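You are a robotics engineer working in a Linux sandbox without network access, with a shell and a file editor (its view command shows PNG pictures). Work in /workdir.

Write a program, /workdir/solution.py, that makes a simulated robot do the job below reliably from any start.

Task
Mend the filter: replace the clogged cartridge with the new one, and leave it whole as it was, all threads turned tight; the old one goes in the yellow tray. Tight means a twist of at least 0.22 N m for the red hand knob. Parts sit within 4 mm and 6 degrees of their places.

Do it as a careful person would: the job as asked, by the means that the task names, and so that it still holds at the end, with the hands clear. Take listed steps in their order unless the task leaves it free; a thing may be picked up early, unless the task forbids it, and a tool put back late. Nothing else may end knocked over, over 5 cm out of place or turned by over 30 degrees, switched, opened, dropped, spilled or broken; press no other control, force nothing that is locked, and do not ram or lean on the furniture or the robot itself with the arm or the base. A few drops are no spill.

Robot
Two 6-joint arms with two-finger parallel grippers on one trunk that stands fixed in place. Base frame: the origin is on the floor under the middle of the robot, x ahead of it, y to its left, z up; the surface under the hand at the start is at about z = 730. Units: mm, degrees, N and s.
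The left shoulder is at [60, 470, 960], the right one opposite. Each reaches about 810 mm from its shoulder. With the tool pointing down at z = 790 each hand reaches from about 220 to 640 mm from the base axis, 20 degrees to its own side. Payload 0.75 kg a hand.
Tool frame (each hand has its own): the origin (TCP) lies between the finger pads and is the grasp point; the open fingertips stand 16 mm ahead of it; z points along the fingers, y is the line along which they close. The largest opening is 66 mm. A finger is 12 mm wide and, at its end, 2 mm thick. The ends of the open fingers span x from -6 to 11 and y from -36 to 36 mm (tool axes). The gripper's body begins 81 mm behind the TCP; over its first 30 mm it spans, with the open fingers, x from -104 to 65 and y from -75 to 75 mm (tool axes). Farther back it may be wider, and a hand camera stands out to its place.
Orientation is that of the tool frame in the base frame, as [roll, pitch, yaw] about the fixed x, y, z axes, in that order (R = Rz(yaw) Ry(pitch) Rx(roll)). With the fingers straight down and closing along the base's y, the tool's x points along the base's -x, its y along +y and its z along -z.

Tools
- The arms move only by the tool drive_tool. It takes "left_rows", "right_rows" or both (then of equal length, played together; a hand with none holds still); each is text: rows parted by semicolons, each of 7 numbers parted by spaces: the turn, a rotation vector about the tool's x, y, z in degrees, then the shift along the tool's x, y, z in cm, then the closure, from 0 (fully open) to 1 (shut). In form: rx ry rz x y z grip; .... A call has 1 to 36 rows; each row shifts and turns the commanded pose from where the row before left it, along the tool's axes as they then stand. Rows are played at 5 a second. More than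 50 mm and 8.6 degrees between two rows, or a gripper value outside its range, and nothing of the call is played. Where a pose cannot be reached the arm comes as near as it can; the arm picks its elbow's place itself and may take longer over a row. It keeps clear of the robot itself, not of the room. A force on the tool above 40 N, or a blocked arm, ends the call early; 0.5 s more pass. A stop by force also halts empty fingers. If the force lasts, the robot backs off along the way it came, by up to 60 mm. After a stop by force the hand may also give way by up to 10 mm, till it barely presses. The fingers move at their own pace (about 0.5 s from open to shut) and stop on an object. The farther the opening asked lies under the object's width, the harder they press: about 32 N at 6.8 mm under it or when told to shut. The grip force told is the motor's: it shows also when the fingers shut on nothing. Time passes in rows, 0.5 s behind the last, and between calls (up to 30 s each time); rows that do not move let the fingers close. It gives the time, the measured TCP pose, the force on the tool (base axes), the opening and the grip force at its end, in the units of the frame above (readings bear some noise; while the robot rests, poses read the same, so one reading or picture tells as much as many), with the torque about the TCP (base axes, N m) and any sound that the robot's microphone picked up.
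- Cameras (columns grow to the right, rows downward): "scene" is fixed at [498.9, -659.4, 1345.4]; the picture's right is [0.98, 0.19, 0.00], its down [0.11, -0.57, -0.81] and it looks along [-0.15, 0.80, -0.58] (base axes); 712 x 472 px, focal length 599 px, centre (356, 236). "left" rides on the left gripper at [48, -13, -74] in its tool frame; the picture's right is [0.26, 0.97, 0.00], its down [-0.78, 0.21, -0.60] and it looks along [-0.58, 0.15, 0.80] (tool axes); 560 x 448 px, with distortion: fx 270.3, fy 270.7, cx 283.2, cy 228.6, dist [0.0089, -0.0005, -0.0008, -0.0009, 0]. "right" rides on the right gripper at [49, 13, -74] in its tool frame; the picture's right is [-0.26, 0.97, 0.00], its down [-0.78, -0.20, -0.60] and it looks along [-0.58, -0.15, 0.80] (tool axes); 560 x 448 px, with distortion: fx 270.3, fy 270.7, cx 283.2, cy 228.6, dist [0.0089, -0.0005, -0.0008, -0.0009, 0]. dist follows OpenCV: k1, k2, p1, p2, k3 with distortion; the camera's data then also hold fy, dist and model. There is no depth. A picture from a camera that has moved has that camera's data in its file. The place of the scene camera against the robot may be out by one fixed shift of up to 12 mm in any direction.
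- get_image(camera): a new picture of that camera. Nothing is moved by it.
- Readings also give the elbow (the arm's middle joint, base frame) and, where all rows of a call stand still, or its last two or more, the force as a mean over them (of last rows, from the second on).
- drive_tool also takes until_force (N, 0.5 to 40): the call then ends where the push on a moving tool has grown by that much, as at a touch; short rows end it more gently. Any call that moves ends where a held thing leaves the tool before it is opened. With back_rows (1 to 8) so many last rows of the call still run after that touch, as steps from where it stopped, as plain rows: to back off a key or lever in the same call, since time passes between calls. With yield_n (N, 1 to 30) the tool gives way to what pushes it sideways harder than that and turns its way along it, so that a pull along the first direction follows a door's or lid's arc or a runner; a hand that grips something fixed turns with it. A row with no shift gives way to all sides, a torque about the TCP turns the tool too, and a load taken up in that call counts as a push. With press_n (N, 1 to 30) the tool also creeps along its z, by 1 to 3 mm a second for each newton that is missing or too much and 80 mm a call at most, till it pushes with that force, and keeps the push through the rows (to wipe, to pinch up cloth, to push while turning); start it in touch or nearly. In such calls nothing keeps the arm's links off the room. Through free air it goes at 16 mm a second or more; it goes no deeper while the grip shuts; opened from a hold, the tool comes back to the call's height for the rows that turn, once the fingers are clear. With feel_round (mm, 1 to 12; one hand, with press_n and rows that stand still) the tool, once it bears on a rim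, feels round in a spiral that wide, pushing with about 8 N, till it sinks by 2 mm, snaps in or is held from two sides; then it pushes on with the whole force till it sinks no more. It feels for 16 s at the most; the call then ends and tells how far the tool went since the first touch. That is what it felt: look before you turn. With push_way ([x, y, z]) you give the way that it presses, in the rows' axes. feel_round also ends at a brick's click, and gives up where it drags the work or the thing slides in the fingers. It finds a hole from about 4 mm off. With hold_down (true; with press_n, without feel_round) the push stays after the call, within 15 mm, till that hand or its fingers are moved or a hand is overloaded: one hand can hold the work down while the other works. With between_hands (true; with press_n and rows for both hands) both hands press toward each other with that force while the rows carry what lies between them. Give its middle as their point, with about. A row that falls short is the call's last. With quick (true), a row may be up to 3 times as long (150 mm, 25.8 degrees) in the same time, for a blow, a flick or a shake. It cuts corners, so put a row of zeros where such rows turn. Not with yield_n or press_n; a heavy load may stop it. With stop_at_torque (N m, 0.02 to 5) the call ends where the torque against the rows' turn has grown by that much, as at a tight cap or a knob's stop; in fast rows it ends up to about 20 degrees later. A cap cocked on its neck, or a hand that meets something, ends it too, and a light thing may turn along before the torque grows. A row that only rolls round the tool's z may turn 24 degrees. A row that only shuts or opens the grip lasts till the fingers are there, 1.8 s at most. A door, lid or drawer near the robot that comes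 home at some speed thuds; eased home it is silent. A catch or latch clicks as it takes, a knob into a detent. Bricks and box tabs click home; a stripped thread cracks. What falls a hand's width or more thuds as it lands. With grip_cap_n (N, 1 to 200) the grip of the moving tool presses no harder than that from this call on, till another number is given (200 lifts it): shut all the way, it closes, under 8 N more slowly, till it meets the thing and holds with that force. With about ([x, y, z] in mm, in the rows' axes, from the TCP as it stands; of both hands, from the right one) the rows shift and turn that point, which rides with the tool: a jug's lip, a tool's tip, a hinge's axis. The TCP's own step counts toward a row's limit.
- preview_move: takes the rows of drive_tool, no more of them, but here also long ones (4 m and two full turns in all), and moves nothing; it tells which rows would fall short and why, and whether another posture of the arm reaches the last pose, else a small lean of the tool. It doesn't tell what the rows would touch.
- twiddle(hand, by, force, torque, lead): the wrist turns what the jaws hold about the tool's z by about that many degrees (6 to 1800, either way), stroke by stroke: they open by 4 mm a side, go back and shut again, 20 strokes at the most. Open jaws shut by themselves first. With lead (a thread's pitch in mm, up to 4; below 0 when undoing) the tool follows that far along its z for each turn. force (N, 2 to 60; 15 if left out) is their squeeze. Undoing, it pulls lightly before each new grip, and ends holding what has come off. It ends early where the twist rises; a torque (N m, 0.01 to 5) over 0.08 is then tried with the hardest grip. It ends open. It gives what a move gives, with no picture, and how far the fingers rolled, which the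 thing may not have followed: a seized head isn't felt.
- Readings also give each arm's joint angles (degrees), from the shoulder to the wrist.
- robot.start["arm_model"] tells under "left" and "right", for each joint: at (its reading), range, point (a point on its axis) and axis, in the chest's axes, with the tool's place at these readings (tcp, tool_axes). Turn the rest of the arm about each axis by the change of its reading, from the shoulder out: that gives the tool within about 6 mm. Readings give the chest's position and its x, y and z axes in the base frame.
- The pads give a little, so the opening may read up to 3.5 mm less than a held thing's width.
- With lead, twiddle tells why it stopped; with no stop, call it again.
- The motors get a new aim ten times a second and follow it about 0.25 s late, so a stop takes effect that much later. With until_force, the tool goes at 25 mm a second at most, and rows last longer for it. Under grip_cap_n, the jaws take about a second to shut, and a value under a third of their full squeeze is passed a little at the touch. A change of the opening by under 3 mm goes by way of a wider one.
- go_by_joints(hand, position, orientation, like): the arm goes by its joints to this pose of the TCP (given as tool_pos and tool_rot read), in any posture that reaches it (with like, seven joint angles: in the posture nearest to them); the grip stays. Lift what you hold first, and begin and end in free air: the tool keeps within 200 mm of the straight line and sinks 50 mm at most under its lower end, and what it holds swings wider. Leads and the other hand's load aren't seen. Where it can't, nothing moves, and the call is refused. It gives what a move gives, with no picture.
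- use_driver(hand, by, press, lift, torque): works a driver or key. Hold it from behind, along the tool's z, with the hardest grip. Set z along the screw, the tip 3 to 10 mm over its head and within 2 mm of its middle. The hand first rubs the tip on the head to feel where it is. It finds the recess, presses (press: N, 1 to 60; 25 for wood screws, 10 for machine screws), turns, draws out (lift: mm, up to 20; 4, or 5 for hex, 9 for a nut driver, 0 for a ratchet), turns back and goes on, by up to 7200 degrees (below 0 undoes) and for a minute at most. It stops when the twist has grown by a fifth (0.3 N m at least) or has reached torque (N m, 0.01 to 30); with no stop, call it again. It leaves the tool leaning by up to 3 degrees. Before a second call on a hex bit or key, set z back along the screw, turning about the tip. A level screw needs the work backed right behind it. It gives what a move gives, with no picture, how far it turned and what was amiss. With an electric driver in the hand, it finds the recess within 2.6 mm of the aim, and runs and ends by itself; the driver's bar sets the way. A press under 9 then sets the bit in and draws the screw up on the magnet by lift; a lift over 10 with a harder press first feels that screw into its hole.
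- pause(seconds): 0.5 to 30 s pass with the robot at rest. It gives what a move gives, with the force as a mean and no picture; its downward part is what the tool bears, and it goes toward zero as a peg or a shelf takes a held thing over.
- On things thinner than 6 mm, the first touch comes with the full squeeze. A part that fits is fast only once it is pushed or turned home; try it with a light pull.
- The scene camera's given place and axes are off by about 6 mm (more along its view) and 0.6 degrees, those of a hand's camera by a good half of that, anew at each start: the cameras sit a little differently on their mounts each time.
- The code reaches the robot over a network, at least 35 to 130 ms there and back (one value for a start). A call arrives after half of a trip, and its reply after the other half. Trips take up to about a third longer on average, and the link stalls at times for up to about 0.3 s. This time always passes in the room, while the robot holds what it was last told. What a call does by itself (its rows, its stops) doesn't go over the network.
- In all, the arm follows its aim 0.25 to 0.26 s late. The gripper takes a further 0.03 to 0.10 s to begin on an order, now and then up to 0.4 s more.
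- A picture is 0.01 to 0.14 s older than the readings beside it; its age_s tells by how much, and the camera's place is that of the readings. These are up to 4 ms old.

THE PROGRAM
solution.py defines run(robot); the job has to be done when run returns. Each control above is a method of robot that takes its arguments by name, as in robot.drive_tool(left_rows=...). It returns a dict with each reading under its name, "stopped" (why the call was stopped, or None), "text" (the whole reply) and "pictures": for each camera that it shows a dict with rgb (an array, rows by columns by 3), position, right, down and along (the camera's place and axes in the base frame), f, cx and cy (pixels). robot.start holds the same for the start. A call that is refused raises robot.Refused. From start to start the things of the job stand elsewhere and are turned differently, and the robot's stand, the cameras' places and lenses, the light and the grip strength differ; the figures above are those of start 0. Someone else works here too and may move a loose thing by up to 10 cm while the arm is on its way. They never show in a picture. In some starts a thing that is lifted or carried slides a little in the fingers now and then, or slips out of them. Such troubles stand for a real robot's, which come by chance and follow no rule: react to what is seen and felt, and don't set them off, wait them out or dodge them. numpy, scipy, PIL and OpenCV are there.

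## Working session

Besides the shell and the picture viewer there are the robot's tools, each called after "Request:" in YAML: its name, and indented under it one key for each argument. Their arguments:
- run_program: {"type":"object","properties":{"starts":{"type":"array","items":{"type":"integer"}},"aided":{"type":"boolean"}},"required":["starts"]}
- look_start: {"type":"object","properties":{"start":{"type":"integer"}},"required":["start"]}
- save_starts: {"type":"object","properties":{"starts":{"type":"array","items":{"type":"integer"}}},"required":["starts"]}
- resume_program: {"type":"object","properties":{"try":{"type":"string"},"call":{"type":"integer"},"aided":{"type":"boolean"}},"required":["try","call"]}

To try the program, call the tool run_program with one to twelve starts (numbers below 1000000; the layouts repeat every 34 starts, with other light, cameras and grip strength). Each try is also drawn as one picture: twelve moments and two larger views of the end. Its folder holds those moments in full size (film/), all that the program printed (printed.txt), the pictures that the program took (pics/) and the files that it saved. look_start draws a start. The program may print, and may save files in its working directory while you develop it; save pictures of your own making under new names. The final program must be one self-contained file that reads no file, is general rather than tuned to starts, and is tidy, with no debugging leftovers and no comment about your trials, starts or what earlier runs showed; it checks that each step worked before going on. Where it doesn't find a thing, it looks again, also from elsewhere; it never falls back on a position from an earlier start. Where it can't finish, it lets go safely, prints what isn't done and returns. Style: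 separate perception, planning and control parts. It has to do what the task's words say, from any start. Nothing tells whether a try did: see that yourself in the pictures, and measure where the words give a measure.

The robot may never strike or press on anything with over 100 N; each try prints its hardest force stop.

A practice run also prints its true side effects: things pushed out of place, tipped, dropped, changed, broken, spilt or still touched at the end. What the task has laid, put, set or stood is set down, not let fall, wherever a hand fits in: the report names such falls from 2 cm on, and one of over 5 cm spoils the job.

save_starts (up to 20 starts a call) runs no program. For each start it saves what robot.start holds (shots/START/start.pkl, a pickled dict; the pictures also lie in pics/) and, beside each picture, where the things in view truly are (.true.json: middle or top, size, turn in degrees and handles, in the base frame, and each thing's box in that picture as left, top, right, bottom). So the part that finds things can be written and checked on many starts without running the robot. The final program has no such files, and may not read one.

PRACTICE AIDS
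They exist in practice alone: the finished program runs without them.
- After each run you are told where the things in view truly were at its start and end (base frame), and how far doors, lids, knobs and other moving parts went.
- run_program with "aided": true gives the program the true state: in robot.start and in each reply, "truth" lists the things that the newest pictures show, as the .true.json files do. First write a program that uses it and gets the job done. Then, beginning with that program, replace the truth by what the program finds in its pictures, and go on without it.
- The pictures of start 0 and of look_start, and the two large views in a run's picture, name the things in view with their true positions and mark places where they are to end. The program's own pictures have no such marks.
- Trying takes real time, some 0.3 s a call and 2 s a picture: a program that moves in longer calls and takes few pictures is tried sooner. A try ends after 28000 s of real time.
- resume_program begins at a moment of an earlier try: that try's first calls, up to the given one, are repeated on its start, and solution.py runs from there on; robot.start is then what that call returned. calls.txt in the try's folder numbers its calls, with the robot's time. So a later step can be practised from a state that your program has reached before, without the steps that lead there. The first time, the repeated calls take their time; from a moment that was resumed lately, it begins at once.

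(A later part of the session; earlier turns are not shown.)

```bash
cd /workdir; cat src/a_head.py src/b_vision.py
```

```text
"""Replace the clogged cartridge of the dust filter and close the filter again.

All places are given in the kit frame: its origin lies on the floor under the filter's
stud, x points across the board to the wall, y along the board to the tray, z up.
Units are mm, degrees, N and N m.
"""
import cv2
import numpy as np
from scipy.ndimage import gaussian_filter1d
from scipy.spatial.transform import Rotation

# ======================================================================================
# Geometry
# ======================================================================================

EX, EY, EZ = np.eye(3)


def vec(*values):
    return np.array(values, float)


def norm(v):
    return np.linalg.norm(v, axis=-1)


def unit(v):
    v = np.asarray(v, float)
    return v / (norm(v)[..., None] + 1e-12)


def turn(rotvec):
    return Rotation.from_rotvec(np.asarray(rotvec, float), degrees=True).as_matrix()


def rotvec(matrix):
    return Rotation.from_matrix(matrix).as_rotvec(degrees=True)


def turn_onto(a, b):
    """The smallest rotation that takes direction a to direction b."""
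    axis = np.cross(a, b)
    return turn(unit(axis) * np.degrees(np.arctan2(norm(axis), np.dot(a, b))))


def level(angle):
    """The level unit vector at this angle from x."""
    return vec(np.cos(np.radians(angle)), np.sin(np.radians(angle)), 0)


def bearing(v):
    return float(np.degrees(np.arctan2(v[1], v[0])))


class Pose:
    """A rigid transform; `a @ b` chains two of them, `a(points)` maps points."""

    def __init__(self, p=(0, 0, 0), R=None):
        self.p = np.array(p, float)
        self.R = np.eye(3) if R is None else np.array(R, float)

    def __matmul__(self, other):
        return Pose(self.p + self.R @ other.p, self.R @ other.R)

    def __call__(self, points):
        return np.asarray(points, float) @ self.R.T + self.p

    @property
    def axis(self):
        return self.R[:, 2]

    def inverse(self):
        return Pose(-self.R.T @ self.p, self.R.T)

    def shifted(self, step):
        return Pose(self.p + step, self.R)

    def nudged(self, twist):
        """Turned about its own origin by twist[:3] and shifted by twist[3:]."""
        return Pose(self.p + twist[3:6], turn(twist[:3]) @ self.R)

    def twist_to(self, other):
        return np.r_[rotvec(other.R @ self.R.T), other.p - self.p]


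class Kinematics:
    """One arm's six joints, from the robot's own arm model, in the base frame."""

    def __init__(self, start, side):
        model = start["arm_model"][side]
        chest = Pose(start["chest position"], np.array(start["chest axes"]).T)
        self.joints = [i for i, (lo, hi) in enumerate(model["range"]) if hi > lo]
        self.rest = np.array(model["at"], float)[self.joints]
        self.limits = np.array(model["range"], float)[self.joints]
        self.points = chest(model["point"])[self.joints]
        self.axes = unit(np.array(model["axis"])[self.joints] @ chest.R.T)
        tool_axes = Rotation.from_matrix(np.array(model["tool_axes"]).T).as_matrix()
        self.tool = chest @ Pose(model["tcp"], tool_axes)
        self.shoulder = self.points[1]

    def _chain(self, q):
        R, t, axes, points = np.eye(3), np.zeros(3), [], []
        for Q, axis, point in zip(turn(self.axes * (q - self.rest)[:, None]), self.axes, self.points):
            axes.append(R @ axis)
            points.append(R @ point + t)
            R, t = R @ Q, t + R @ (point - Q @ point)
        return Pose(t, R) @ self.tool, np.array(axes), np.array(points)

    def forward(self, q):
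        return self._chain(q)[0]

    def inverse(self, goal, q):
        """The joint angles near q that come closest to the goal, and by how much they miss it."""
        weight = vec(4, 4, 4, 1, 1, 1)
        for _ in range(40):
            pose, axes, points = self._chain(q)
            error = pose.twist_to(goal) * weight
            J = np.vstack([axes.T, np.radians(np.cross(axes, pose.p - points)).T]) * weight[:, None]
            step = np.linalg.solve(J.T @ J + np.eye(6) * (0.01 + 0.01 * norm(error)), J.T @ error)
            step *= min(1, 15 / (abs(step).max() + 1e-9))
            q, before = np.clip(q + step, *self.limits.T), q
            if abs(q - before).max() < 2e-3:
                break
        return q, float(norm(error))


# ======================================================================================
# Perception: pictures, model edges and fitting
# ======================================================================================

BENCH_Z, BOARD_Z = 730.0, 742.0
BOARD = (-124.0, 104.0, 314.0)          # the green mat: near x, far x, half length
LABEL = (-121.5, -107.0, 75.0)          # the white label, likewise
PLATE = (55.0, 60.0, 752.0)             # the pot's foot plate: half widths, top
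WALL_X = 225.3

COLOURS = {
    "board": (122, 141, 127), "wood": (195, 176, 138), "wall": (186, 187, 173),
    "label": (225, 230, 225), "pot": (62, 80, 125), "tray": (225, 220, 65),
    "knob": (195, 60, 55), "cap": (65, 130, 195), "black": (40, 40, 38),
}


def tone(rgb):
    """Colour as (damped brightness, redness, blueness), little changed by the light."""
    log = np.log(np.asarray(rgb, np.float32) + 10)
    return np.stack([0.35 * log[..., 1], log[..., 0] - log[..., 1], log[..., 2] - log[..., 1]], -1)


TONES = {name: tone(rgb) for name, rgb in COLOURS.items()}
TONES[None] = np.full(3, np.nan, np.float32)


def sample(image, pixels):
    pixels = pixels.astype(np.float32)
    return cv2.remap(image, pixels[..., 0], pixels[..., 1], cv2.INTER_LINEAR, borderMode=cv2.BORDER_REPLICATE)


class Picture:
    """One picture with its lens; `camera` is the camera's pose as far as it is known."""

    def __init__(self, data):
        self.rgb = np.asarray(data["rgb"], np.float32)
        self.size = vec(*self.rgb.shape[1::-1])
        self.focal = vec(data["f"], data.get("fy", data["f"]))
        self.centre = vec(data["cx"], data["cy"]) - 0.5
        self.dist = np.array(data.get("dist", np.zeros(5)), float)
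        axes = np.column_stack([data["right"], data["down"], data["along"]])
        self.told = Pose(data["position"], Rotation.from_matrix(axes).as_matrix())
        self.camera = self.told
        self.tones = tone(cv2.GaussianBlur(self.rgb, (0, 0), 1.0))

    def pixels(self, seen):
        """Where points that are given in the camera's frame show."""
        depth = np.maximum(seen[..., 2], 1e-3)
        x, y = seen[..., 0] / depth, seen[..., 1] / depth
        k1, k2, p1, p2 = self.dist[:4]
        r2 = np.minimum(x * x + y * y, 6)
        radial = 1 + r2 * (k1 + k2 * r2)
        bent = np.stack([x * radial + 2 * p1 * x * y + p2 * (r2 + 2 * x * x),
                         y * radial + 2 * p2 * x * y + p1 * (r2 + 2 * y * y)], -1)
        return bent * self.focal + self.centre

    def project(self, points):
        return self.pixels(self.camera.inverse()(points))

    def shows(self, pixels, margin=3):
        return ((pixels > margin) & (pixels < self.size - 1 - margin)).all(-1)

    def rays(self, pixels):
        K = np.array([[self.focal[0], 0, self.centre[0]], [0, self.focal[1], self.centre[1]], [0, 0, 1]])
        flat = cv2.undistortPoints(np.asarray(pixels, float).reshape(-1, 1, 2), K, self.dist)[:, 0]
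        return np.column_stack([flat, np.ones(len(flat))]) @ self.camera.R.T

    def on_level(self, pixels, z):
        """The points at height z that show at these pixels."""
        rays = self.rays(pixels)
        return self.camera.p + rays * ((z - self.camera.p[2]) / np.minimum(rays[:, 2:], -1e-3))


class Edges:
    """Points on a model's edges: tangent, the way to the inner side, and both sides' tones."""

    def __init__(self, points, tangents, inward, inner, outer):
        self.points = np.asarray(points, float).reshape(-1, 3)
        parts = [TONES[t] if t is None or isinstance(t, str) else t for t in (inner, outer)]
        self.tangents, self.inward, self.inner, self.outer = (
            np.broadcast_to(part, self.points.shape) for part in (tangents, inward, *parts))

    def _parts(self):
        return self.points, self.tangents, self.inward, self.inner, self.outer

    def __len__(self):
        return len(self.points)

    def __getitem__(self, chosen):
        return Edges(*(part[chosen] for part in self._parts()))

    def __add__(self, other):
        return Edges(*(np.vstack(pair) for pair in zip(self._parts(), other._parts())))

    def placed(self, pose):
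        return Edges(pose(self.points), self.tangents @ pose.R.T, self.inward @ pose.R.T, self.inner, self.outer)


def line_edge(a, b, inward, inner, outer, count):
    a, b = np.asarray(a, float), np.asarray(b, float)
    share = (np.arange(count)[:, None] + 0.5) / count
    return Edges(a + share * (b - a), unit(b - a), np.asarray(inward, float), inner, outer)


def behind_cylinder(points, eye, foot, radius, height):
    """Which points an upright cylinder hides from the eye."""
    way = eye - points
    rise = np.where(abs(way[:, 2]) < 1e-6, 1e-6, way[:, 2])
    span = np.sort(np.clip([(foot[2] + h - points[:, 2]) / rise for h in (0, height)], 0, 1), axis=0)
    offset = points[:, :2] - foot[:2]
    nearest = np.clip(-(offset * way[:, :2]).sum(1) / ((way[:, :2] ** 2).sum(1) + 1e-9), *span)
    return (norm(offset + nearest[:, None] * way[:, :2]) < radius) & (span[1] > span[0])


def edge_frames(picture, edges, to_camera):
    """Each edge point's pixel, its outward normal and tangent there, and whether it is in view."""
    seen = to_camera(edges.points)
    at = picture.pixels(seen)
    along = unit(picture.pixels(to_camera(edges.points + 0.3 * edges.tangents)) - at)
    normal = np.column_stack([-along[:, 1], along[:, 0]])
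    inward = picture.pixels(to_camera(edges.points + 0.3 * edges.inward)) - at
    normal *= np.where((normal * inward).sum(1) > 0, -1, 1)[:, None]
    return at, normal, along, (seen[:, 2] > 15) & picture.shows(at)


def edge_score(a, b, inner, outer):
    """How well tones a and b fit the two sides of an edge; an unknown outer side is any other tone."""
    outer = np.where(np.isnan(outer), b, outer)
    step = inner - outer
    size = np.maximum(norm(step), 0.12)
    strength = ((a - b) * step).sum(-1) / size ** 2
    astray = norm(a - b - strength[..., None] * step) / size
    misfit = np.maximum(norm(a - inner), norm(b - outer)) / (0.17 + 0.25 * size)
    return np.clip(strength, 0, 1.2) * np.exp(-0.5 * ((astray / 0.6) ** 2 + misfit ** 2))


def find_edges(picture, at, normal, along, inner, outer, reach):
    """Searches along each normal; gives the edge's offset in pixels and how well it fits."""
    gap = 4
    steps = np.arange(-reach - 3, reach + 3.01, 0.5)
    line = at[:, None] + steps[:, None] * normal[:, None]
    profile = sum(sample(picture.rgb, line + k * along[:, None]) for k in (-1.2, 0, 1.2)) / 3
    tones = tone(profile)
    score = edge_score(tones[:, :-2 * gap], tones[:, 2 * gap:], inner[:, None], outer[:, None])
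    best = (score * np.exp(-0.5 * (steps[gap:-gap] / (1.5 * reach)) ** 2)).argmax(1)
    rows = np.arange(len(at))
    contrast = profile[rows, best] - profile[rows, best + 2 * gap]
    slope = -gaussian_filter1d((profile * contrast[:, None]).sum(2), 1.6, axis=1, order=1, mode="nearest")
    near = abs(np.arange(len(steps)) - (best + gap)[:, None]) <= gap
    peak = np.clip(np.where(near, slope, -np.inf).argmax(1), 1, len(steps) - 2)
    before, top, after = (slope[rows, peak + k] for k in (-1, 0, 1))
    fine = np.clip(0.5 * (before - after) / np.minimum(before - 2 * top + after, -1e-9), -1, 1)
    return steps[peak] + 0.5 * fine, score[rows, best] * (top >= before) * (top >= after)


class Fit:
    """A fitted pose, its covariance (turn, shift), and the count and share of edge points that agree."""

    def __init__(self, pose, covariance, count, share):
        self.pose, self.covariance, self.count, self.share = pose, covariance, count, share


def fit_pose(pose, covariance, views, reach=12):
    """Refines a pose against pictures, within its prior covariance.

    Each view is (picture, to_camera, model): to_camera(pose) maps the model's points into the
    camera's frame, and model(eye) gives the edges that show from a place in the model's frame.
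    """
    prior = np.linalg.inv(covariance)
    twist = np.zeros(6)
    for search, scale in [(r, s) for r, s in ((18, 6), (12, 4), (8, 2), (5, 1), (3, 0.6), (2, 0.4)) if r <= reach]:
        matches, tried = [], 0
        for picture, to_camera, model in views:
            placed = to_camera(pose.nudged(twist))
            edges = model(placed.inverse().p)
            at, normal, along, shown = edge_frames(picture, edges, placed)
            if not shown.any():
                continue
            edges, at, normal, along = edges[shown], at[shown], normal[shown], along[shown]
            offset, score = find_edges(picture, at, normal, along, edges.inner, edges.outer, search)
            good = score > 0.2
            tried += len(edges)
            matches.append((picture, to_camera, edges.points[good],
                            (at + offset[:, None] * normal)[good], normal[good]))

        def misses(guess):
            moved = pose.nudged(guess)
            return np.concatenate([np.zeros(0)] + [
                ((pic.pixels(place(moved)(points)) - found) * across).sum(1)
                for pic, place, points, found, across in matches])

        for _ in range(3):
            miss = misses(twist)
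            J = np.column_stack([(misses(twist + 1e-3 * e) - miss) / 1e-3 for e in np.eye(6)])
            weight = 1 / (1 + (miss / scale) ** 2)
            information = J.T @ (weight[:, None] * J) + prior
            twist = twist - np.linalg.solve(information, J.T @ (weight * miss) + prior @ twist)
    count = int((abs(misses(twist)) < 0.8).sum())
    return Fit(pose.nudged(twist), np.linalg.inv(information), count, count / max(tried, 1))


def best_guess(guesses, picture, to_camera, model, gap=4):
    """Of many poses, the one whose edges agree best with the picture."""
    middle = to_camera(guesses[len(guesses) // 2])
    edges = model(middle.inverse().p)
    _, normal, _, _ = edge_frames(picture, edges, middle)
    seen = np.array([to_camera(guess)(edges.points) for guess in guesses])
    at = picture.pixels(seen)
    score = edge_score(sample(picture.tones, at - gap * normal), sample(picture.tones, at + gap * normal),
                       edges.inner, edges.outer)
    return guesses[int((score * (seen[..., 2] > 15) * picture.shows(at)).sum(1).argmax())]


def spread(*deviations):
    return np.diag(np.square(np.array(deviations, float)))


def kit_edges(eye):
    """The edges of the fixed things: mat, label, the pot's foot plate and the foot of the wall."""
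    near, far, end = BOARD
    z = BOARD_Z
    edges = line_edge((far, -end, z), (far, end, z), -EX, "board", "wood", 90)
    edges += line_edge((WALL_X, -450, BENCH_Z), (WALL_X, 450, BENCH_Z), -EX, "wood", "wall", 70)
    for x, inward in zip(LABEL[:2], (EX, -EX)):
        edges += line_edge((x, -LABEL[2], z), (x, LABEL[2], z), inward, "label", "board", 25)
    for side in (-1, 1):
        edges += line_edge((near, side * 85, z), (near, side * end, z), EX, "board", "wood", 35)
        edges += line_edge((near, side * end, z), (far, side * end, z), -side * EY, "board", "wood", 40)
        y = side * LABEL[2]
        edges += line_edge((LABEL[0] + 2, y, z), (LABEL[1] - 2, y, z), -side * EY, "label", "board", 6)
        for out, across, reach, half in ((side * EX, EY, *PLATE[:2]), (side * EY, EX, *PLATE[1::-1])):
            middle = out * reach + EZ * (z + 2 if eye @ out > reach else PLATE[2])
            edges += line_edge(middle - (half - 4) * across, middle + (half - 4) * across, -out, "pot", "board", 26)
    return edges[~behind_cylinder(edges.points, eye, vec(0, 0, 750), 51, 108)]
```

```bash
cd /workdir; cat src/d_control.py; cat dev/mk.sh dev/rec.py dev/lib.py dev/e3.py dev/mont.py
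```

```text
# ======================================================================================
# Control: one arm
# ======================================================================================

FULL_OPENING = 66.0
JOINT_SLACK = vec(0.2, 2.0, 0.7, 0.18, 0.3, 0.25)     # how far an aim reverses before its joint follows


class Arm:
    """Moves one hand to poses in the kit frame.

    The motors' readings are off by a slowly changing turn and shift, which each picture of
    the hand's camera measures anew. The joints' friction is taken up joint by joint.
    """

    def __init__(self, robot, side):
        self.robot, self.side = robot, side
        self.kinematics = Kinematics(robot.start, side)
        self.kit = Pose()
        self.closure = 0.0
        self.slack = JOINT_SLACK.copy()
        self.ahead = self.slack / 2
        self.error = np.zeros(6)
        self.error_covariance = spread(3, 3, 3, 8, 8, 8)
        self.take(robot.start)
        self.looked_from = self.read
        self.told_mount = self.read.inverse() @ Picture(robot.start["pictures"][side]).told
        self.mount = self.told_mount

    def take(self, reply):
        """Stores a reply's readings."""
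        def reading(name):
            return np.array(reply[f"{self.side}_{name}"], float)
        self.reply = reply
        self.read = Pose(reading("tool_pos"), Rotation.from_euler("xyz", reading("tool_rot"), degrees=True).as_matrix())
        self.joints, _ = self.kinematics.inverse(self.read, reading("joint angles")[self.kinematics.joints])
        self.width = float(reading("width"))
        self.force, self.torque = reading("force"), reading("torque")
        return reply

    @property
    def pose(self):
        """The tool's true pose in the kit frame."""
        return (self.kit.inverse() @ self.read).nudged(self.error)

    def as_read(self, pose):
        return self.kit @ pose.nudged(-self.error)

    def solve(self, pose, seed=None):
        return self.kinematics.inverse(self.as_read(pose), self.joints if seed is None else seed)

    def play(self, steps, **options):
        """Plays rows, each a turn and a shift in mm along the tool's axes."""
        rows = "; ".join(" ".join(f"{v:.4f}" for v in (*step[:3], *(step[3:] / 10), self.closure)) for step in steps)
        return self.take(self.robot.drive_tool(**{f"{self.side}_rows": rows}, **options))

    def follow(self, path, rest=2, deadband=0.04, **options):
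        """Drives through a list of joint angles, taking up each joint's slack where it reverses."""
        start, ahead, aims, last = self.joints, self.ahead.copy(), [self.joints], self.joints
        for q in path:
            step = q - last
            moves = abs(step) > deadband
            extra = np.where(step > 0, ahead, ahead - self.slack) * moves
            aims.append(aims[-1] + step * moves + extra)
            ahead, last = ahead - extra, last + step * moves
        poses = [self.kinematics.forward(q) for q in aims]
        steps = []
        for a, b in zip(poses, poses[1:]):
            parts = int(max(norm(b.p - a.p) / 48, norm(rotvec(a.R.T @ b.R)) / 8.4)) + 1
            between = [a.nudged(a.twist_to(b) * k / parts) for k in range(parts + 1)]
            steps += [np.r_[rotvec(c.R.T @ d.R), c.R.T @ (d.p - c.p)] for c, d in zip(between, between[1:])]
        steps += [np.zeros(6)] * rest
        for first in range(0, len(steps), 36):
            reply = self.play(steps[first:first + 36], **options)
            if reply["stopped"]:
                self.ahead = self.slack / 2
                return reply
        self.ahead = ahead
        if len(path) == 1:
            self._learn_slack(last - start, aims[-1] - last, self.joints - last)
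        return reply

    def _learn_slack(self, step, extra, overshoot):
        reversed_fully = (abs(extra) > 0.9 * self.slack) & (abs(step) < 3)
        change = -np.sign(step) * overshoot * reversed_fully
        self.slack = np.clip(self.slack + 0.25 * change, 0.3 * JOINT_SLACK, 2 * JOINT_SLACK)
        self.ahead = np.where(step > 0, 0, np.where(step < 0, self.slack, np.minimum(self.ahead, self.slack)))

    def line(self, goal, speed=25, start=None):
        """Joint angles along the straight line to a pose, `speed` mm a row, easing in and out."""
        start = start or self.pose
        twist = start.twist_to(goal)
        count = int(max(norm(twist[3:]) / speed, norm(twist[:3]) / 6)) + 1
        pace = np.ones(count) if count < 3 else np.r_[0.4, np.ones(count - 1), 0.4]
        path, q = [], self.joints
        for share in np.cumsum(pace) / pace.sum():
            q, miss = self.solve(start.nudged(twist * share), q)
            path.append(q)
        return path

    def move(self, goal, speed=25, **options):
        return self.follow(self.line(goal, speed), **options)

    def settle(self, goal, within=0.6, tries=5):
        """Closes in on a nearby pose; tells whether it got there."""
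        for _ in range(tries):
            twist = self.pose.twist_to(goal)
            if norm(twist[3:]) < within and norm(twist[:3]) < 0.8 * within:
                return True
            if self.follow([self.solve(goal)[0]])["stopped"]:
                return False
        return norm(goal.p - self.pose.p) < 2 * within

    def grip(self, width, **options):
        self.closure = float(np.clip(1 - width / FULL_OPENING, 0, 1))
        return self.play([np.zeros(6)] * 3, **options)

    def look(self):
        """Takes a picture and corrects the hand's pose by the fixed things that it shows."""
        picture = Picture(self.robot.get_image(camera=self.side)["pictures"][self.side])
        way = self.looked_from.twist_to(self.read)
        drift = norm(way[3:]) / 100 + norm(way[:3]) / 30
        covariance = self.error_covariance + spread(*[0.05 + 0.5 * drift] * 3, *[0.15 + 1.0 * drift] * 3)
        guess = self.pose

        def to_camera(tool):
            return (tool @ self.mount).inverse()

        span = min(8, int(3 * np.sqrt(covariance[0, 0])))
        if span > 1:
            tilts = np.arange(-span, span + 0.1)
            axes = (guess @ self.mount).R
            guesses = [guess.nudged(np.r_[axes @ (a, b, c), 0, 0, 0]) for a in tilts for b in tilts for c in (-4, -2, 0, 2, 4)]
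            guess = best_guess(guesses, picture, to_camera, kit_edges)
        fit = fit_pose(guess, covariance, [(picture, to_camera, kit_edges)], 12 if span > 1 else 5)
        picture.fit = fit
        if fit.count >= 40:
            self.error = (self.kit.inverse() @ self.read).twist_to(fit.pose)
            self.error_covariance, self.looked_from = fit.covariance, self.read
        picture.camera = self.pose @ self.mount
        return picture


def tool_pose(point, heading=0.0, lean=0.0, lean_to=None):
    """The tool pointing down with its camera facing `heading`, then leaning toward `lean_to`."""
    way = level(heading if lean_to is None else lean_to)
    return Pose(point, turn(lean * np.cross(way, EZ)) @ turn(heading * EZ) @ np.diag([-1.0, 1.0, -1.0]))


#!/bin/bash
cd /workdir; cat src/*.py dev/rec.py dev/$1 > solution.py; python3 -m py_compile solution.py
import pickle, time
np.set_printoptions(precision=2, suppress=True, linewidth=200)
class Rec:
    """development only: logs every call"""
    def __init__(s, robot):
        s._r=robot; s.start=robot.start; s.Refused=robot.Refused; s.log=[('start',{},robot.start)]; s.truth={}
        s._t(robot.start)
    def _t(s,o):
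        for t in o.get('truth',[]) or []:
            if 'centre' in t: s.truth[t['name']]=t
    def __getattr__(s,n):
        f=getattr(s._r,n)
        def g(**k):
            o=f(**k); s.log.append((n,k,o)); s._t(o); return o
        return g
    def save(s): pickle.dump(s.log,open('log.pkl','wb'))
def extra(o):
    keys=('t','left_','right_','chest','left joints','right joints')
    return ' | '.join(l for l in o['text'].split('\n') if not l.startswith(('t:','left_','right_','chest')))
def tr(r,n):
    t=r.truth.get(n); return (n,t['centre'],t['yaw'],t['tilt']) if t else None
def rep(a,tag='',goal=None):
    p=a.pose; o=a.reply
    print(len(a.robot.log)-1,tag,'t',o.get('t'),'p',p.p,'tilt',np.degrees(p.axis[:2]),'' if goal is None else goal.twist_to(p),'F',a.force,'T',a.torque,'w',a.width,o.get(a.side+'_grip_force'),o['stopped'] or '')
def lk(a):
    pic=a.look(); f=pic.fit; print(len(a.robot.log)-1,'look',f.count,round(f.share,2),'err',a.error,'sd',np.sqrt(np.diag(f.covariance))); return pic
def rollcal(a,at):
    E=[];Rs=[]
    for h in (-90,-45,0,45,90):
        a.move(tool_pose(at,h)); a.error_covariance=spread(1,1,1,5,5,5); lk(a); E.append(a.error[3:5].copy()); Rs.append(a.pose.R[:2,:2])
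    A=np.vstack([np.hstack([np.eye(2),R]) for R in Rs]); x=np.linalg.lstsq(A,np.concatenate(E),rcond=None)[0]
    print('mount shift',x[2:],'res',A@x-np.concatenate(E))
    a.mount=a.mount.shifted([x[2],x[3],0]); a.error_covariance=spread(1,1,1,5,5,5)
import glob,pickle,sys
for _f in sorted(glob.glob('/workdir/src/*.py')): exec(open(_f).read())
np.set_printoptions(precision=2, suppress=True, linewidth=220)
def loadlog(run): return pickle.load(open(glob.glob(f'/workdir/runs/{run}*/log.pkl')[0],'rb'))
def rpose(o,h): return Pose(o[h+'_tool_pos'],Rotation.from_euler('xyz',o[h+'_tool_rot'],degrees=True).as_matrix())
def show(ims,cols=2,out='/tmp/m.png'):
    h=max(i.shape[0] for i in ims); w=max(i.shape[1] for i in ims)
    W=np.zeros((h*((len(ims)+cols-1)//cols),w*cols,3),np.uint8)
    for k,i in enumerate(ims): W[(k//cols)*h:(k//cols)*h+i.shape[0],(k%cols)*w:(k%cols)*w+i.shape[1]]=i
    cv2.imwrite(out,W[...,::-1])
def draw(pic,pix=(),S=2,box=None,text='',cols=((255,0,255),(0,255,255),(255,255,0),(0,255,0))):
    x0,y0,x1,y1=box or (0,0,*pic.size.astype(int))
    im=cv2.resize(pic.rgb.astype(np.uint8)[y0:y1,x0:x1],None,fx=S,fy=S,interpolation=cv2.INTER_CUBIC)
    for u,col in zip(pix,cols):
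        for p in np.reshape(u,(-1,2))-[x0,y0]:
            if abs(p).max()<3000: cv2.circle(im,(int((p[0]+.5)*S*16-8),int((p[1]+.5)*S*16-8)),12,col,-1,cv2.LINE_AA,4)
    cv2.putText(im,text,(3,12),0,.45,(255,0,255))
    return im
def joints_trace(log,h,lo=0,hi=999):
    st=log[0][2]; K=Kinematics(st,h); c=rpose(st,h); qp=K.rest; up=K.rest; out=[]
    for i,(n,k,o) in enumerate(log):
        if n!='drive_tool' or h+'_rows' not in k: continue
        for r in k[h+'_rows'].split(';'):
            r=np.array(r.split(),float); c=c@Pose(r[3:6]*10,turn(r[:3]))
        q,_=K.inverse(rpose(o,h),np.array(o[h+'_joint angles'])[K.joints]); u,_=K.inverse(c,q)
        pose,ax,pt=K._chain(q); tau=np.cross(ax,pose.p-pt)@np.array(o[h+'_force'])/1000+ax@np.array(o[h+'_torque'])
        if lo<=i<=hi: out.append((i,u-up,q-qp,u-q,tau,q))
        qp,up=q,u
    return out
def roll(a,by,rise=0,**k):
    n=int(abs(by)/23)+1
    return a.play([vec(0,0,by/n,0,0,-rise/n)]*n+[np.zeros(6)],**k)
def run(robot):
    r=Rec(robot)
    try:
        P=np.array(r.truth['dust filter pot']['centre'][:2]+[0.])
        L,R=Arm(r,'left'),Arm(r,'right')
        for a in (L,R): a.kit=Pose(P)
        a=L
        R.move(tool_pose((-130,-330,1040)))
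        a.move(tool_pose((-70,0,1000))); lk(a)
        a.mount=a.mount.shifted([.5,-2.9,0]); a.error_covariance=spread(1,1,1,5,5,5)
        a.move(tool_pose((-50,0,940))); lk(a)
        g=tool_pose((0,0,940)); a.move(g); rep(a,'mv',g)
        for k in range(4): a.take(r.pause(seconds=1.5)); rep(a,'pause',g)
        a.settle(g); rep(a,'st',g)
        g=tool_pose((0,0,890)); a.move(g,10); rep(a,'at',g); a.settle(g,1); rep(a,'at',g); lk(a)
        for k in range(7):
            a.grip(0,grip_cap_n=15); rep(a,'grip',g); a.grip(50); roll(a,12)
        print(a.joints)
        roll(a,160-a.joints[5]); a.settle(Pose(g.p,turn_onto(a.pose.axis,-EZ)@a.pose.R),1)
        for k in range(14):
            a.grip(0,grip_cap_n=30); rep(a,'grip',g); z=a.pose.p[2]
            o=roll(a,-320,1.3); rep(a,'turned',g); print(extra(o),a.joints); lk(a); print(tr(r,'red hand knob'),tr(r,'filter hood'))
            z=a.pose.p[2]; b=a.pose
            a.move(b.shifted(5*EZ)); rep(a,'pull',g)
            if a.pose.p[2]-z>3.5:
                lk(a); print(tr(r,'red hand knob'))
                if r.truth['red hand knob']['centre'][2]>897: break
            a.move(b); a.grip(50); roll(a,320)
            a.settle(Pose((0,0,r.truth['red hand knob']['centre'][2]+5),turn_onto(a.pose.axis,-EZ)@a.pose.R),1); rep(a,'back',g)
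        a.move(a.pose.shifted(15*EZ),5); lk(a); print(tr(r,'red hand knob'))
        roll(a,200); lk(a); print(tr(r,'red hand knob'))
        a.move(tool_pose((-40,0,930))); lk(a); print(tr(r,'red hand knob'))
        r.get_image(camera='scene')
        R.move(tool_pose((-60,-130,950),60,20)); lk(R)
    finally:
        r.save()
import sys
from PIL import Image, ImageDraw
def mont(files,out,cols=3,scale=1.0):
    ims=[Image.open(f).convert('RGB') for f in files]
    w=max(i.width for i in ims); h=max(i.height for i in ims)
    w=int(w*scale); h=int(h*scale)
    W=Image.new('RGB',(w*cols,h*((len(ims)+cols-1)//cols)))
    for k,(i,f) in enumerate(zip(ims,files)):
        i=i.resize((int(i.width*scale),int(i.height*scale)),Image.LANCZOS)
        ImageDraw.Draw(i).text((3,3),'/'.join(f.split('/')[-3:]).replace('pics/',''),fill=(255,0,255))
        W.paste(i,((k%cols)*w,(k//cols)*h))
    W.save(out)
if __name__=='__main__':
    mont(sys.argv[3:],'/tmp/m.png',int(sys.argv[1]),float(sys.argv[2]))
```

```bash
cd /workdir; P=runs/007_start33/pics; python3 dev/mont.py 3 1.0 $P/004_left.png $P/022_left.png $P/153_left.png $P/200_left.png $P/226_left.png $P/228_left.png $P/230_left.png $P/233_right.png; cat shots/33/pics/000_scene.true.json | head -c 3000
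```

```text
{"time_s": 0.0, "things": [{"name": "new cartridge", "centre": [470.0, -54.0, 784.0], "size": [54.0, 54.0, 85.0], "yaw": -153.0, "tilt": 0, "foot_top_z": [742.0, 827.0], "box": [269, 159, 300, 208]}, {"name": "filter hood", "centre": [420.0, 150.0, 834.0], "size": [98.0, 98.0, 77.0], "yaw": -90.0, "tilt": 0, "foot_top_z": [796.0, 873.0], "box": [274, 212, 333, 273]}, {"name": "red hand knob", "centre": [420.0, 150.0, 885.0], "size": [38.0, 36.0, 24.0], "yaw": -90.0, "tilt": 0, "foot_top_z": [873.0, 897.0], "box": [289, 202, 313, 223]}, {"name": "clogged cartridge", "centre": [420.0, 150.0, 804.0], "size": [54.0, 54.0, 85.0], "yaw": -90.0, "tilt": 0, "foot_top_z": [762.0, 847.0], "box": [287, 224, 321, 266]}, {"name": "yellow tray", "top": [420.0, 395.0, 746.0], "size": [110.0, 160.0], "yaw": -90.0}, {"name": "yellow tray", "centre": [420.0, 395.0, 757.0], "size": [120.0, 170.0, 30.0], "yaw": -90.0, "tilt": 0, "foot_top_z": [742.0, 772.0], "box": [235, 350, 360, 437]}, {"name": "dust filter pot", "centre": [420.0, 150.0, 813.0], "size": [138.0, 110.0, 142.0], "yaw": -90.0, "tilt": 0, "foot_top_z": [742.0, 884.0], "box": [273, 235, 337, 299]}, {"name": "filter kit board", "centre": [410.0, 150.0, 736.0], "size": [630.0, 230.0, 12.0], "yaw": -90.0, "tilt": 0, "foot_top_z": [730.0, 742.0], "box": [222, 167, 388, 449]}]}
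```

View /tmp/m.png

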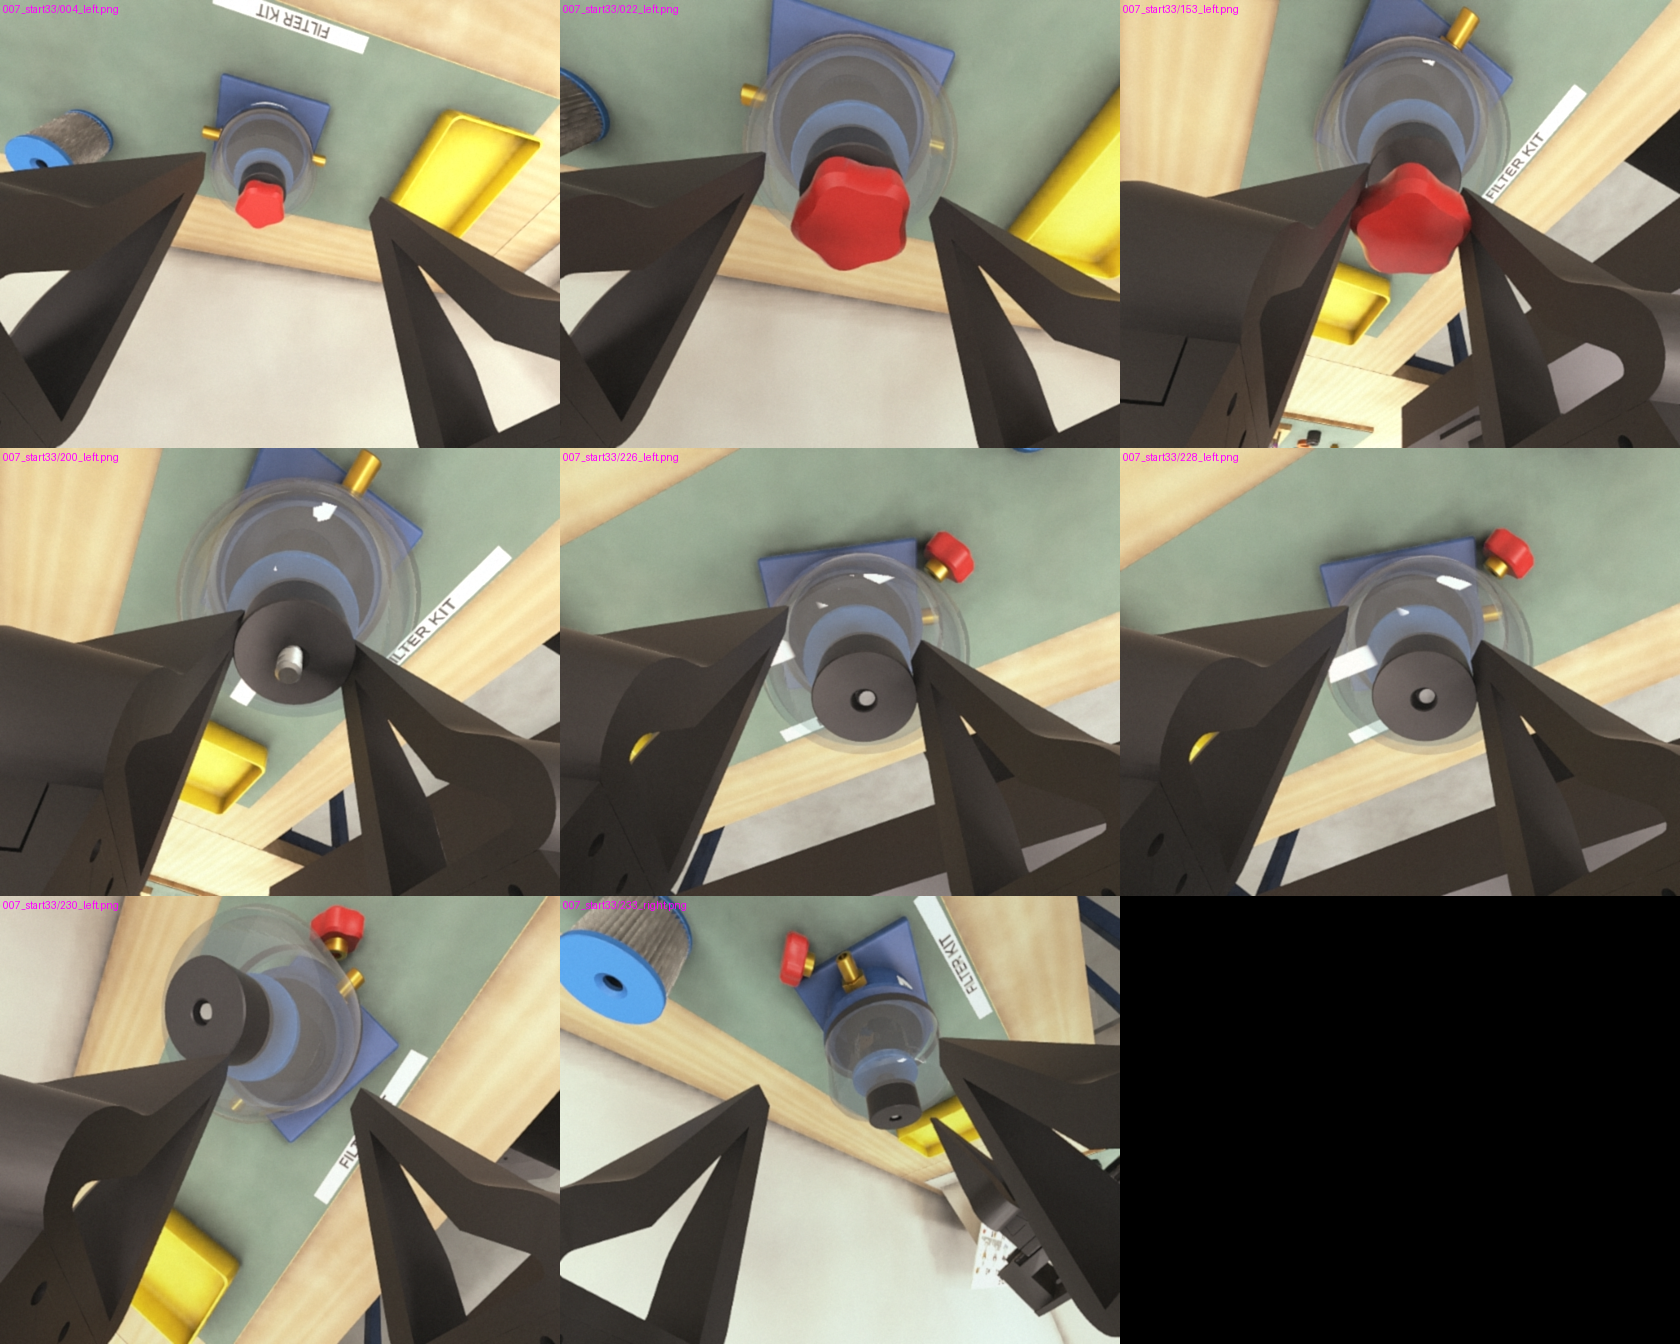

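```bash
cd /workdir; cat > /tmp/z.py <<'E'
import cv2,numpy as np
P='runs/007_start33/pics/'
def c(f,box,S):
    i=cv2.imread(P+f); x0,y0,x1,y1=box
    return cv2.resize(i[y0:y1,x0:x1],None,fx=S,fy=S,interpolation=cv2.INTER_CUBIC)
ims=[c('200_left.png',(220,130,370,280),4),c('226_left.png',(330,50,450,170),5),c('233_right.png',(190,10,430,250),2.5),c('233_right.png',(0,0,150,150),4),c('230_left.png',(150,0,390,240),2.5),c('022_left.png',(170,20,410,260),2.5)]
cv2.imwrite('/tmp/m.png',np.vstack([np.hstack(ims[:3]),np.hstack(ims[3:])]))
E
python3 /tmp/z.py; sed -n 1,69p runs/007_start33/printed.txt | cut -c1-220; tail -20 runs/007_start33/calls.txt | cut -c1-200
```

```text
3 look 187 0.61 err [ 0.76 -2.59  0.23  0.19 -6.49  0.95] sd [0.15 0.14 0.05 0.58 0.72 0.72]
5 look 147 0.57 err [ 0.93 -2.49 -0.13  0.02 -3.77 -0.01] sd [0.15 0.13 0.06 0.46 0.56 0.53]
6 mv t 8.9 p [ -0.98   1.03 937.59] tilt [-0.31  0.03] [ 0.03  0.31 -0.11 -0.98  1.03 -2.41] F [-5.4  5.8 -2.2] T [-0.08 -0.17  0.02] w 66.1 0.0 
7 pause t 11.0 p [ -0.58   0.83 937.89] tilt [-0.31  0.03] [ 0.03  0.31 -0.11 -0.58  0.83 -2.11] F [-4.5  3.9 -1.4] T [-0.1  -0.1   0.04] w 66.1 0.0 
8 pause t 13.0 p [ -0.18   0.83 937.99] tilt [-0.31  0.03] [ 0.03  0.31 -0.11 -0.18  0.83 -2.01] F [-5.2  4.2 -0.9] T [-0.08 -0.14  0.02] w 66.1 0.0 
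9 pause t 15.1 p [  0.02   0.83 938.09] tilt [-0.31 -0.07] [-0.07  0.31 -0.11  0.02  0.83 -1.91] F [-4.3  4.3 -1.2] T [-0.06 -0.13  0.04] w 66.1 0.0 
10 pause t 17.2 p [  0.22   0.73 938.09] tilt [-0.31 -0.07] [-0.07  0.31 -0.01  0.22  0.73 -1.91] F [-3.6  2.3 -0.4] T [-0.06 -0.1   0.03] w 66.1 0.1 
15 st t 23.1 p [ -0.28  -0.47 940.49] tilt [0.09 0.23] [ 0.23 -0.09 -0.02 -0.28 -0.47  0.49] F [ 6.  -5.1 -0.2] T [0.04 0.12 0.01] w 66.1 0.1 
16 at t 25.5 p [ -0.18   0.03 893.49] tilt [ 0.09 -0.07] [-0.07 -0.09 -0.12 -0.18  0.03  3.49] F [0.2 0.5 2.8] T [ 0.13  0.14 -0.01] w 66.1 0.1 
17 at t 26.6 p [  0.02  -0.27 889.09] tilt [ 0.09 -0.07] [-0.07 -0.09 -0.12  0.02 -0.27 -0.91] F [ 1.5 -1.5  3.5] T [0.13 0.15 0.  ] w 66.1 0.0 
18 look 63 0.43 err [ 0.95 -2.41 -0.3   0.11 -3.67  0.24] sd [0.19 0.18 0.17 0.48 0.48 0.7 ]
19 grip t 29.3 p [ -1.39  -0.07 886.14] tilt [-0.39  0.04] [ 0.04  0.39 -0.08 -1.39 -0.07 -3.86] F [-1.9  0.7  1.9] T [ 0.07 -0.08  0.  ] w 39.4 12.6 
22 grip t 33.6 p [ -0.79   0.23 885.34] tilt [-0.22  0.06] [  0.03   0.23 -11.67  -0.79   0.23  -4.66] F [-0.1 -1.9  2.8] T [ 0.06  0.   -0.01] w 38.6 12.8 
25 grip t 37.9 p [ -1.09   0.23 884.64] tilt [-0.37  0.09] [  0.01   0.38 -23.76  -1.09   0.23  -5.36] F [-3.4  1.7  0.3] T [ 0.03 -0.28  0.01] w 39.1 13.3 
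28 grip t 42.2 p [ -1.19   1.13 884.54] tilt [-0.5   0.32] [  0.16   0.58 -35.75  -1.19   1.13  -5.46] F [-0.6  0.7  2.3] T [-0.02  0.1  -0.05] w 39.1 12.5 
31 grip t 46.5 p [ -0.79   0.93 884.74] tilt [-0.38  0.3 ] [  0.13   0.48 -47.86  -0.79   0.93  -5.26] F [-5.7  5.1  2.1] T [-0.15  0.09  0.02] w 38.6 12.8 
34 grip t 51.6 p [ -0.49   1.13 884.64] tilt [-0.5   0.18] [ -0.1    0.54 -59.88  -0.49   1.13  -5.36] F [-0.3  1.   2.5] T [-0.07  0.23  0.04] w 39.7 13.1 
37 grip t 56.2 p [ -0.09   1.83 884.44] tilt [-0.44  0.33] [  0.01   0.58 -71.99  -0.09   1.83  -5.56] F [-4.   2.9  2. ] T [-0.15  0.15  0.02] w 38.3 16.8 
[ 40.19  30.44  80.01   2.41  71.37 -44.09]
45 grip t 66.9 p [  0.21  -0.07 889.94] tilt [ 0.   -0.06] [ -0.03   0.07 145.02   0.21  -0.07  -0.06] F [-1.2  1.4  3.3] T [-0.18 -0.14  0.01] w 36.8 32.8 
46 turned t 70.5 p [  0.21   0.03 890.64] tilt [-0.27 -0.28] [  0.05   0.44 104.68   0.21   0.03   0.64] F [-2.1 -0.1  2.2] T [-0.18 -0.33 -0.05] w 36.8 32.5 
left joints allow a turn about the tool's z of: [320.0, -30.0] [ 40.17  29.88  79.72   2.83  71.63 144.18]
47 look 108 0.61 err [ 1.2  -2.1  -0.32  0.28 -3.3   0.05] sd [0.12 0.31 0.08 1.02 0.38 0.4 ]
('red hand knob', [420.0, 150.0, 886.0], -130.0, 0) ('filter hood', [420.0, 150.0, 834.0], -90.0, 0)
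48 pull t 71.8 p [ -0.12   1.8  891.45] tilt [-0.87  0.3 ] [  1.01   0.34 104.89  -0.12   1.8    1.45] F [ -2.6   2.3 -18.4] T [-0.2 -0.2  0. ] w 36.8 33.3 
56 back t 83.7 p [  1.48  -0.1  891.65] tilt [-0.04 -0.12] [ -0.     0.17 145.09   1.48  -0.1    1.65] F [-0.8 -0.4  1.7] T [-0.1  -0.21  0.03] w 49.6 0.1 
57 grip t 85.1 p [  0.98   0.2  890.95] tilt [-0.23 -0.23] [  0.2    0.38 145.2    0.98   0.2    0.95] F [ 3.3 -4.3  9.7] T [ 0.33 -0.09  0.02] w 36.5 32.9 
58 turned t 88.7 p [  0.78  -0.6  891.55] tilt [-0.14 -0.52] [ -0.23   0.57 104.34   0.78  -0.6    1.55] F [ 3.6 -4.8  5.8] T [ 0.05 -0.08 -0.05] w 36.0 32.8 
left joints allow a turn about the tool's z of: [320.0, -30.0] [ 40.19  29.56  80.05   2.94  70.98 143.83]
59 look 110 0.61 err [ 1.16 -2.04 -0.33  0.41 -3.43 -0.03] sd [0.09 0.23 0.07 0.75 0.28 0.31]
('red hand knob', [420.0, 150.0, 887.0], -174.0, 0) ('filter hood', [420.0, 151.0, 834.0], -90.0, 0)
60 pull t 89.9 p [  0.01   0.97 892.77] tilt [-0.63 -0.09] [  0.52   0.52 105.06   0.01   0.97   2.77] F [ -1.2   0.9 -17.8] T [-0.22 -0.34  0.01] w 36.0 33.1 
68 back t 102.0 p [ -0.39   1.57 889.17] tilt [-0.23  0.19] [  0.37  -0.14 144.79  -0.39   1.57  -0.83] F [-5.4  4.9 -0.1] T [-0.09 -0.1  -0.01] w 50.2 0.1 
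69 grip t 103.4 p [ -1.29   0.27 888.97] tilt [-0.43  0.08] [  0.57   0.07 144.8   -1.29   0.27  -1.03] F [-2.9  0.9  1.1] T [-0.02 -0.13 -0.02] w 34.5 33.0 
70 turned t 107.0 p [ -0.39   0.77 889.87] tilt [-0.58 -0.32] [  0.31   0.7  103.74  -0.39   0.77  -0.13] F [ 2.3 -2.7 10.3] T [ 0.11 -0.21 -0.1 ] w 34.2 32.2 
left joints allow a turn about the tool's z of: [320.0, -30.0] [ 40.13  29.59  80.32   3.    71.13 143.15]
71 look 96 0.55 err [ 1.2  -2.03 -0.38  0.54 -3.15 -0.1 ] sd [0.08 0.21 0.06 0.72 0.26 0.27]
('red hand knob', [419.0, 150.0, 888.0], 143.0, 0) ('filter hood', [419.0, 151.0, 834.0], -90.0, 0)
72 pull t 108.2 p [ -1.36   1.75 890.1 ] tilt [-0.85 -0.05] [  0.74   0.65 104.21  -1.36   1.75   0.1 ] F [ -2.4  -0.8 -17.1] T [-0.28 -0.62  0.02] w 34.2 31.8 
80 back t 120.6 p [ -0.76   0.35 892.7 ] tilt [-0.27  0.01] [  0.35   0.1  144.74  -0.76   0.35   2.7 ] F [ 4.7 -3.6 -0.6] T [ 0.14  0.08 -0.01] w 50.2 0.1 
81 grip t 122.0 p [ -0.66   0.55 892.7 ] tilt [-0.13  0.04] [  0.18   0.01 144.74  -0.66   0.55   2.7 ] F [ 4.  -3.1 -0.3] T [-0.01  0.14  0.01] w 35.1 33.6 
82 turned t 125.5 p [ -1.36  -0.05 893.9 ] tilt [-0.15  0.03] [  0.16   0.08 104.01  -1.36  -0.05   3.9 ] F [ 1.  -0.6 -1.2] T [-0.04  0.02 -0.08] w 35.1 33.5 
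left joints allow a turn about the tool's z of: [320.0, -30.0] [ 40.53  29.19  80.15   2.46  71.53 144.06]
83 look 92 0.51 err [ 1.18 -2.1  -0.37  0.49 -3.16 -0.15] sd [0.08 0.2  0.06 0.71 0.29 0.25]
('red hand knob', [418.0, 151.0, 889.0], 103.0, 0) ('filter hood', [418.0, 152.0, 834.0], -92.0, 0)
84 pull t 126.8 p [ -2.61   0.54 894.75] tilt [-0.54  0.19] [  0.63   0.21 104.13  -2.61   0.54   4.75] F [ -4.8   4.  -13.3] T [-0.09 -0.19  0.  ] w 35.1 33.2 
92 back t 138.7 p [  2.89  -2.06 896.75] tilt [ 0.42 -0.34] [ -0.67   0.25 144.63   2.89  -2.06   6.75] F [-4.5  3.5 -0.9] T [ 0.05  0.1  -0.01] w 50.2 0.1 
93 grip t 140.1 p [  2.79  -2.56 896.55] tilt [ 0.62 -0.23] [ -0.88   0.05 144.72   2.79  -2.56   6.55] F [-3.2  1.9  4.6] T [ 0.18  0.19 -0.04] w 35.1 33.3 
94 turned t 143.7 p [  0.39  -4.06 896.55] tilt [-0.02 -0.27] [ -0.18   0.26 103.6    0.39  -4.06   6.55] F [-3.8  3.2  5.8] T [ 0.23  0.32 -0.04] w 35.1 32.9 
left joints allow a turn about the tool's z of: [320.0, -30.0] [ 40.68  29.62  78.88   2.63  72.14 143.78]
95 look 96 0.51 err [ 1.19 -2.11 -0.35  0.38 -3.09 -0.13] sd [0.08 0.2  0.06 0.71 0.29 0.25]
('red hand knob', [419.0, 151.0, 890.0], 62.0, 0) ('filter hood', [419.0, 152.0, 834.0], -92.0, 0)
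96 pull t 144.9 p [ -0.02  -3.99 896.77] tilt [-0.1  -0.29] [ -0.12   0.33 103.73  -0.02  -3.99   6.77] F [ -1.6   0.5 -15.7] T [-0.2  -0.24 -0.01] w 35.1 32.9 
102 back t 154.5 p [  0.38  -0.19 895.37] tilt [-0.16 -0.15] [  0.14   0.26 144.98   0.38  -0.19   5.37] F [ 4.3 -3.7 -0.6] T [0.12 0.16 0.  ] w 50.2 0.0 
103 grip t 155.9 p [  0.78   0.01 895.57] tilt [ 0.03 -0.41] [ -0.2    0.51 145.06   0.78   0.01   5.57] F [ 3.9 -3.6 -0.3] T [ 0.26 -0.22  0.03] w 36.5 33.4 
104 turned t 159.4 p [ -0.02  -0.99 896.97] tilt [-0.09 -0.71] [ -0.43   0.71 104.11  -0.02  -0.99   6.97] F [-1.2  0.1 -5.5] T [ 0.02 -0.18 -0.02] w 36.5 32.7 
left joints allow a turn about the tool's z of: [320.0, -30.0] [ 40.27  29.03  79.82   3.05  71.59 143.7 ]
105 look 95 0.51 err [ 1.23 -2.11 -0.34  0.4  -3.05 -0.08] sd [0.08 0.2  0.06 0.7  0.28 0.24]
('red hand knob', [419.0, 151.0, 891.0], -62.0, 0) ('filter hood', [419.0, 152.0, 834.0], -92.0, 0)
106 pull t 160.7 p [ -0.8    1.55 897.92] tilt [-0.69  0.07] [  0.68   0.42 104.76  -0.8    1.55   7.92] F [ -7.8   5.7 -20.3] T [-0.15 -0.23 -0.03] w 36.5 32.5 
112 back t 170.3 p [ -0.1    0.05 895.32] tilt [-0.26 -0.04] [  0.31   0.16 144.69  -0.1    0.05   5.32] F [ 5.1 -4.  -1.1] T [ 0.02 -0.02 -0.04] w 50.5 0.1 
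113 grip t 172.2 p [  0.2    0.75 895.22] tilt [-0.04 -0.08] [  0.01   0.11 144.68   0.2    0.75   5.22] F [ 5.6 -5.3 -0.4] T [ 0.23  0.07 -0.04] w 35.1 32.7 
114 turned t 175.7 p [ -1.1   -0.45 896.62] tilt [-0.41 -0.72] [ -0.15   0.94 103.51  -1.1   -0.45   6.62] F [ 1.9 -4.4 -9.4] T [ 0.09 -0.18 -0.05] w 35.1 32.7 
left joints allow a turn about the tool's z of: [310.0, -30.0] [ 40.21  28.97  80.     3.3   71.67 142.96]
115 look 92 0.5 err [ 1.24 -2.1  -0.33  0.29 -3.06 -0.12] sd [0.08 0.19 0.06 0.69 0.29 0.23]
('red hand knob', [418.0, 152.0, 892.0], -113.0, 0) ('filter hood', [418.0, 153.0, 834.0], -93.0, 0)
116 pull t 177.0 p [ -1.11   2.04 897.98] tilt [-0.93 -0.25] [  0.67   0.88 104.16  -1.11   2.04   7.98] F [ -3.1   1.9 -17.6] T [-0.2  -0.22 -0.01] w 35.1 32.8 
120 back t 184.2 p [  0.09  -0.46 896.58] tilt [-0.12  0.36] [  0.3   -0.41 144.6    0.09  -0.46   6.58] F [-5.2  4.2 -1. ] T [-0.04 -0.12  0.  ] w 50.2 0.1 
121 grip t 185.6 p [  0.39   0.24 896.38] tilt [-0.14  0.5 ] [  0.38  -0.58 144.61   0.39   0.24   6.38] F [-5.7  4.9 -0.1] T [-0.16 -0.18 -0.02] w 35.4 32.7 
178 271.5 s drive_tool
179 275.1 s drive_tool
180 276.2 s drive_tool
181 277.6 s drive_tool
182 280.2 s drive_tool
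183 280.3 s get_image
184 281.5 s drive_tool
185 282.7 s drive_tool
186 285.0 s drive_tool
187 287.5 s drive_tool
188 288.6 s drive_tool
189 290.6 s drive_tool
190 290.7 s get_image
191 291.5 s drive_tool
192 291.5 s get_image
193 296.2 s drive_tool
194 296.3 s get_image
195 296.4 s get_image
196 299.8 s drive_tool
197 299.8 s get_image
```

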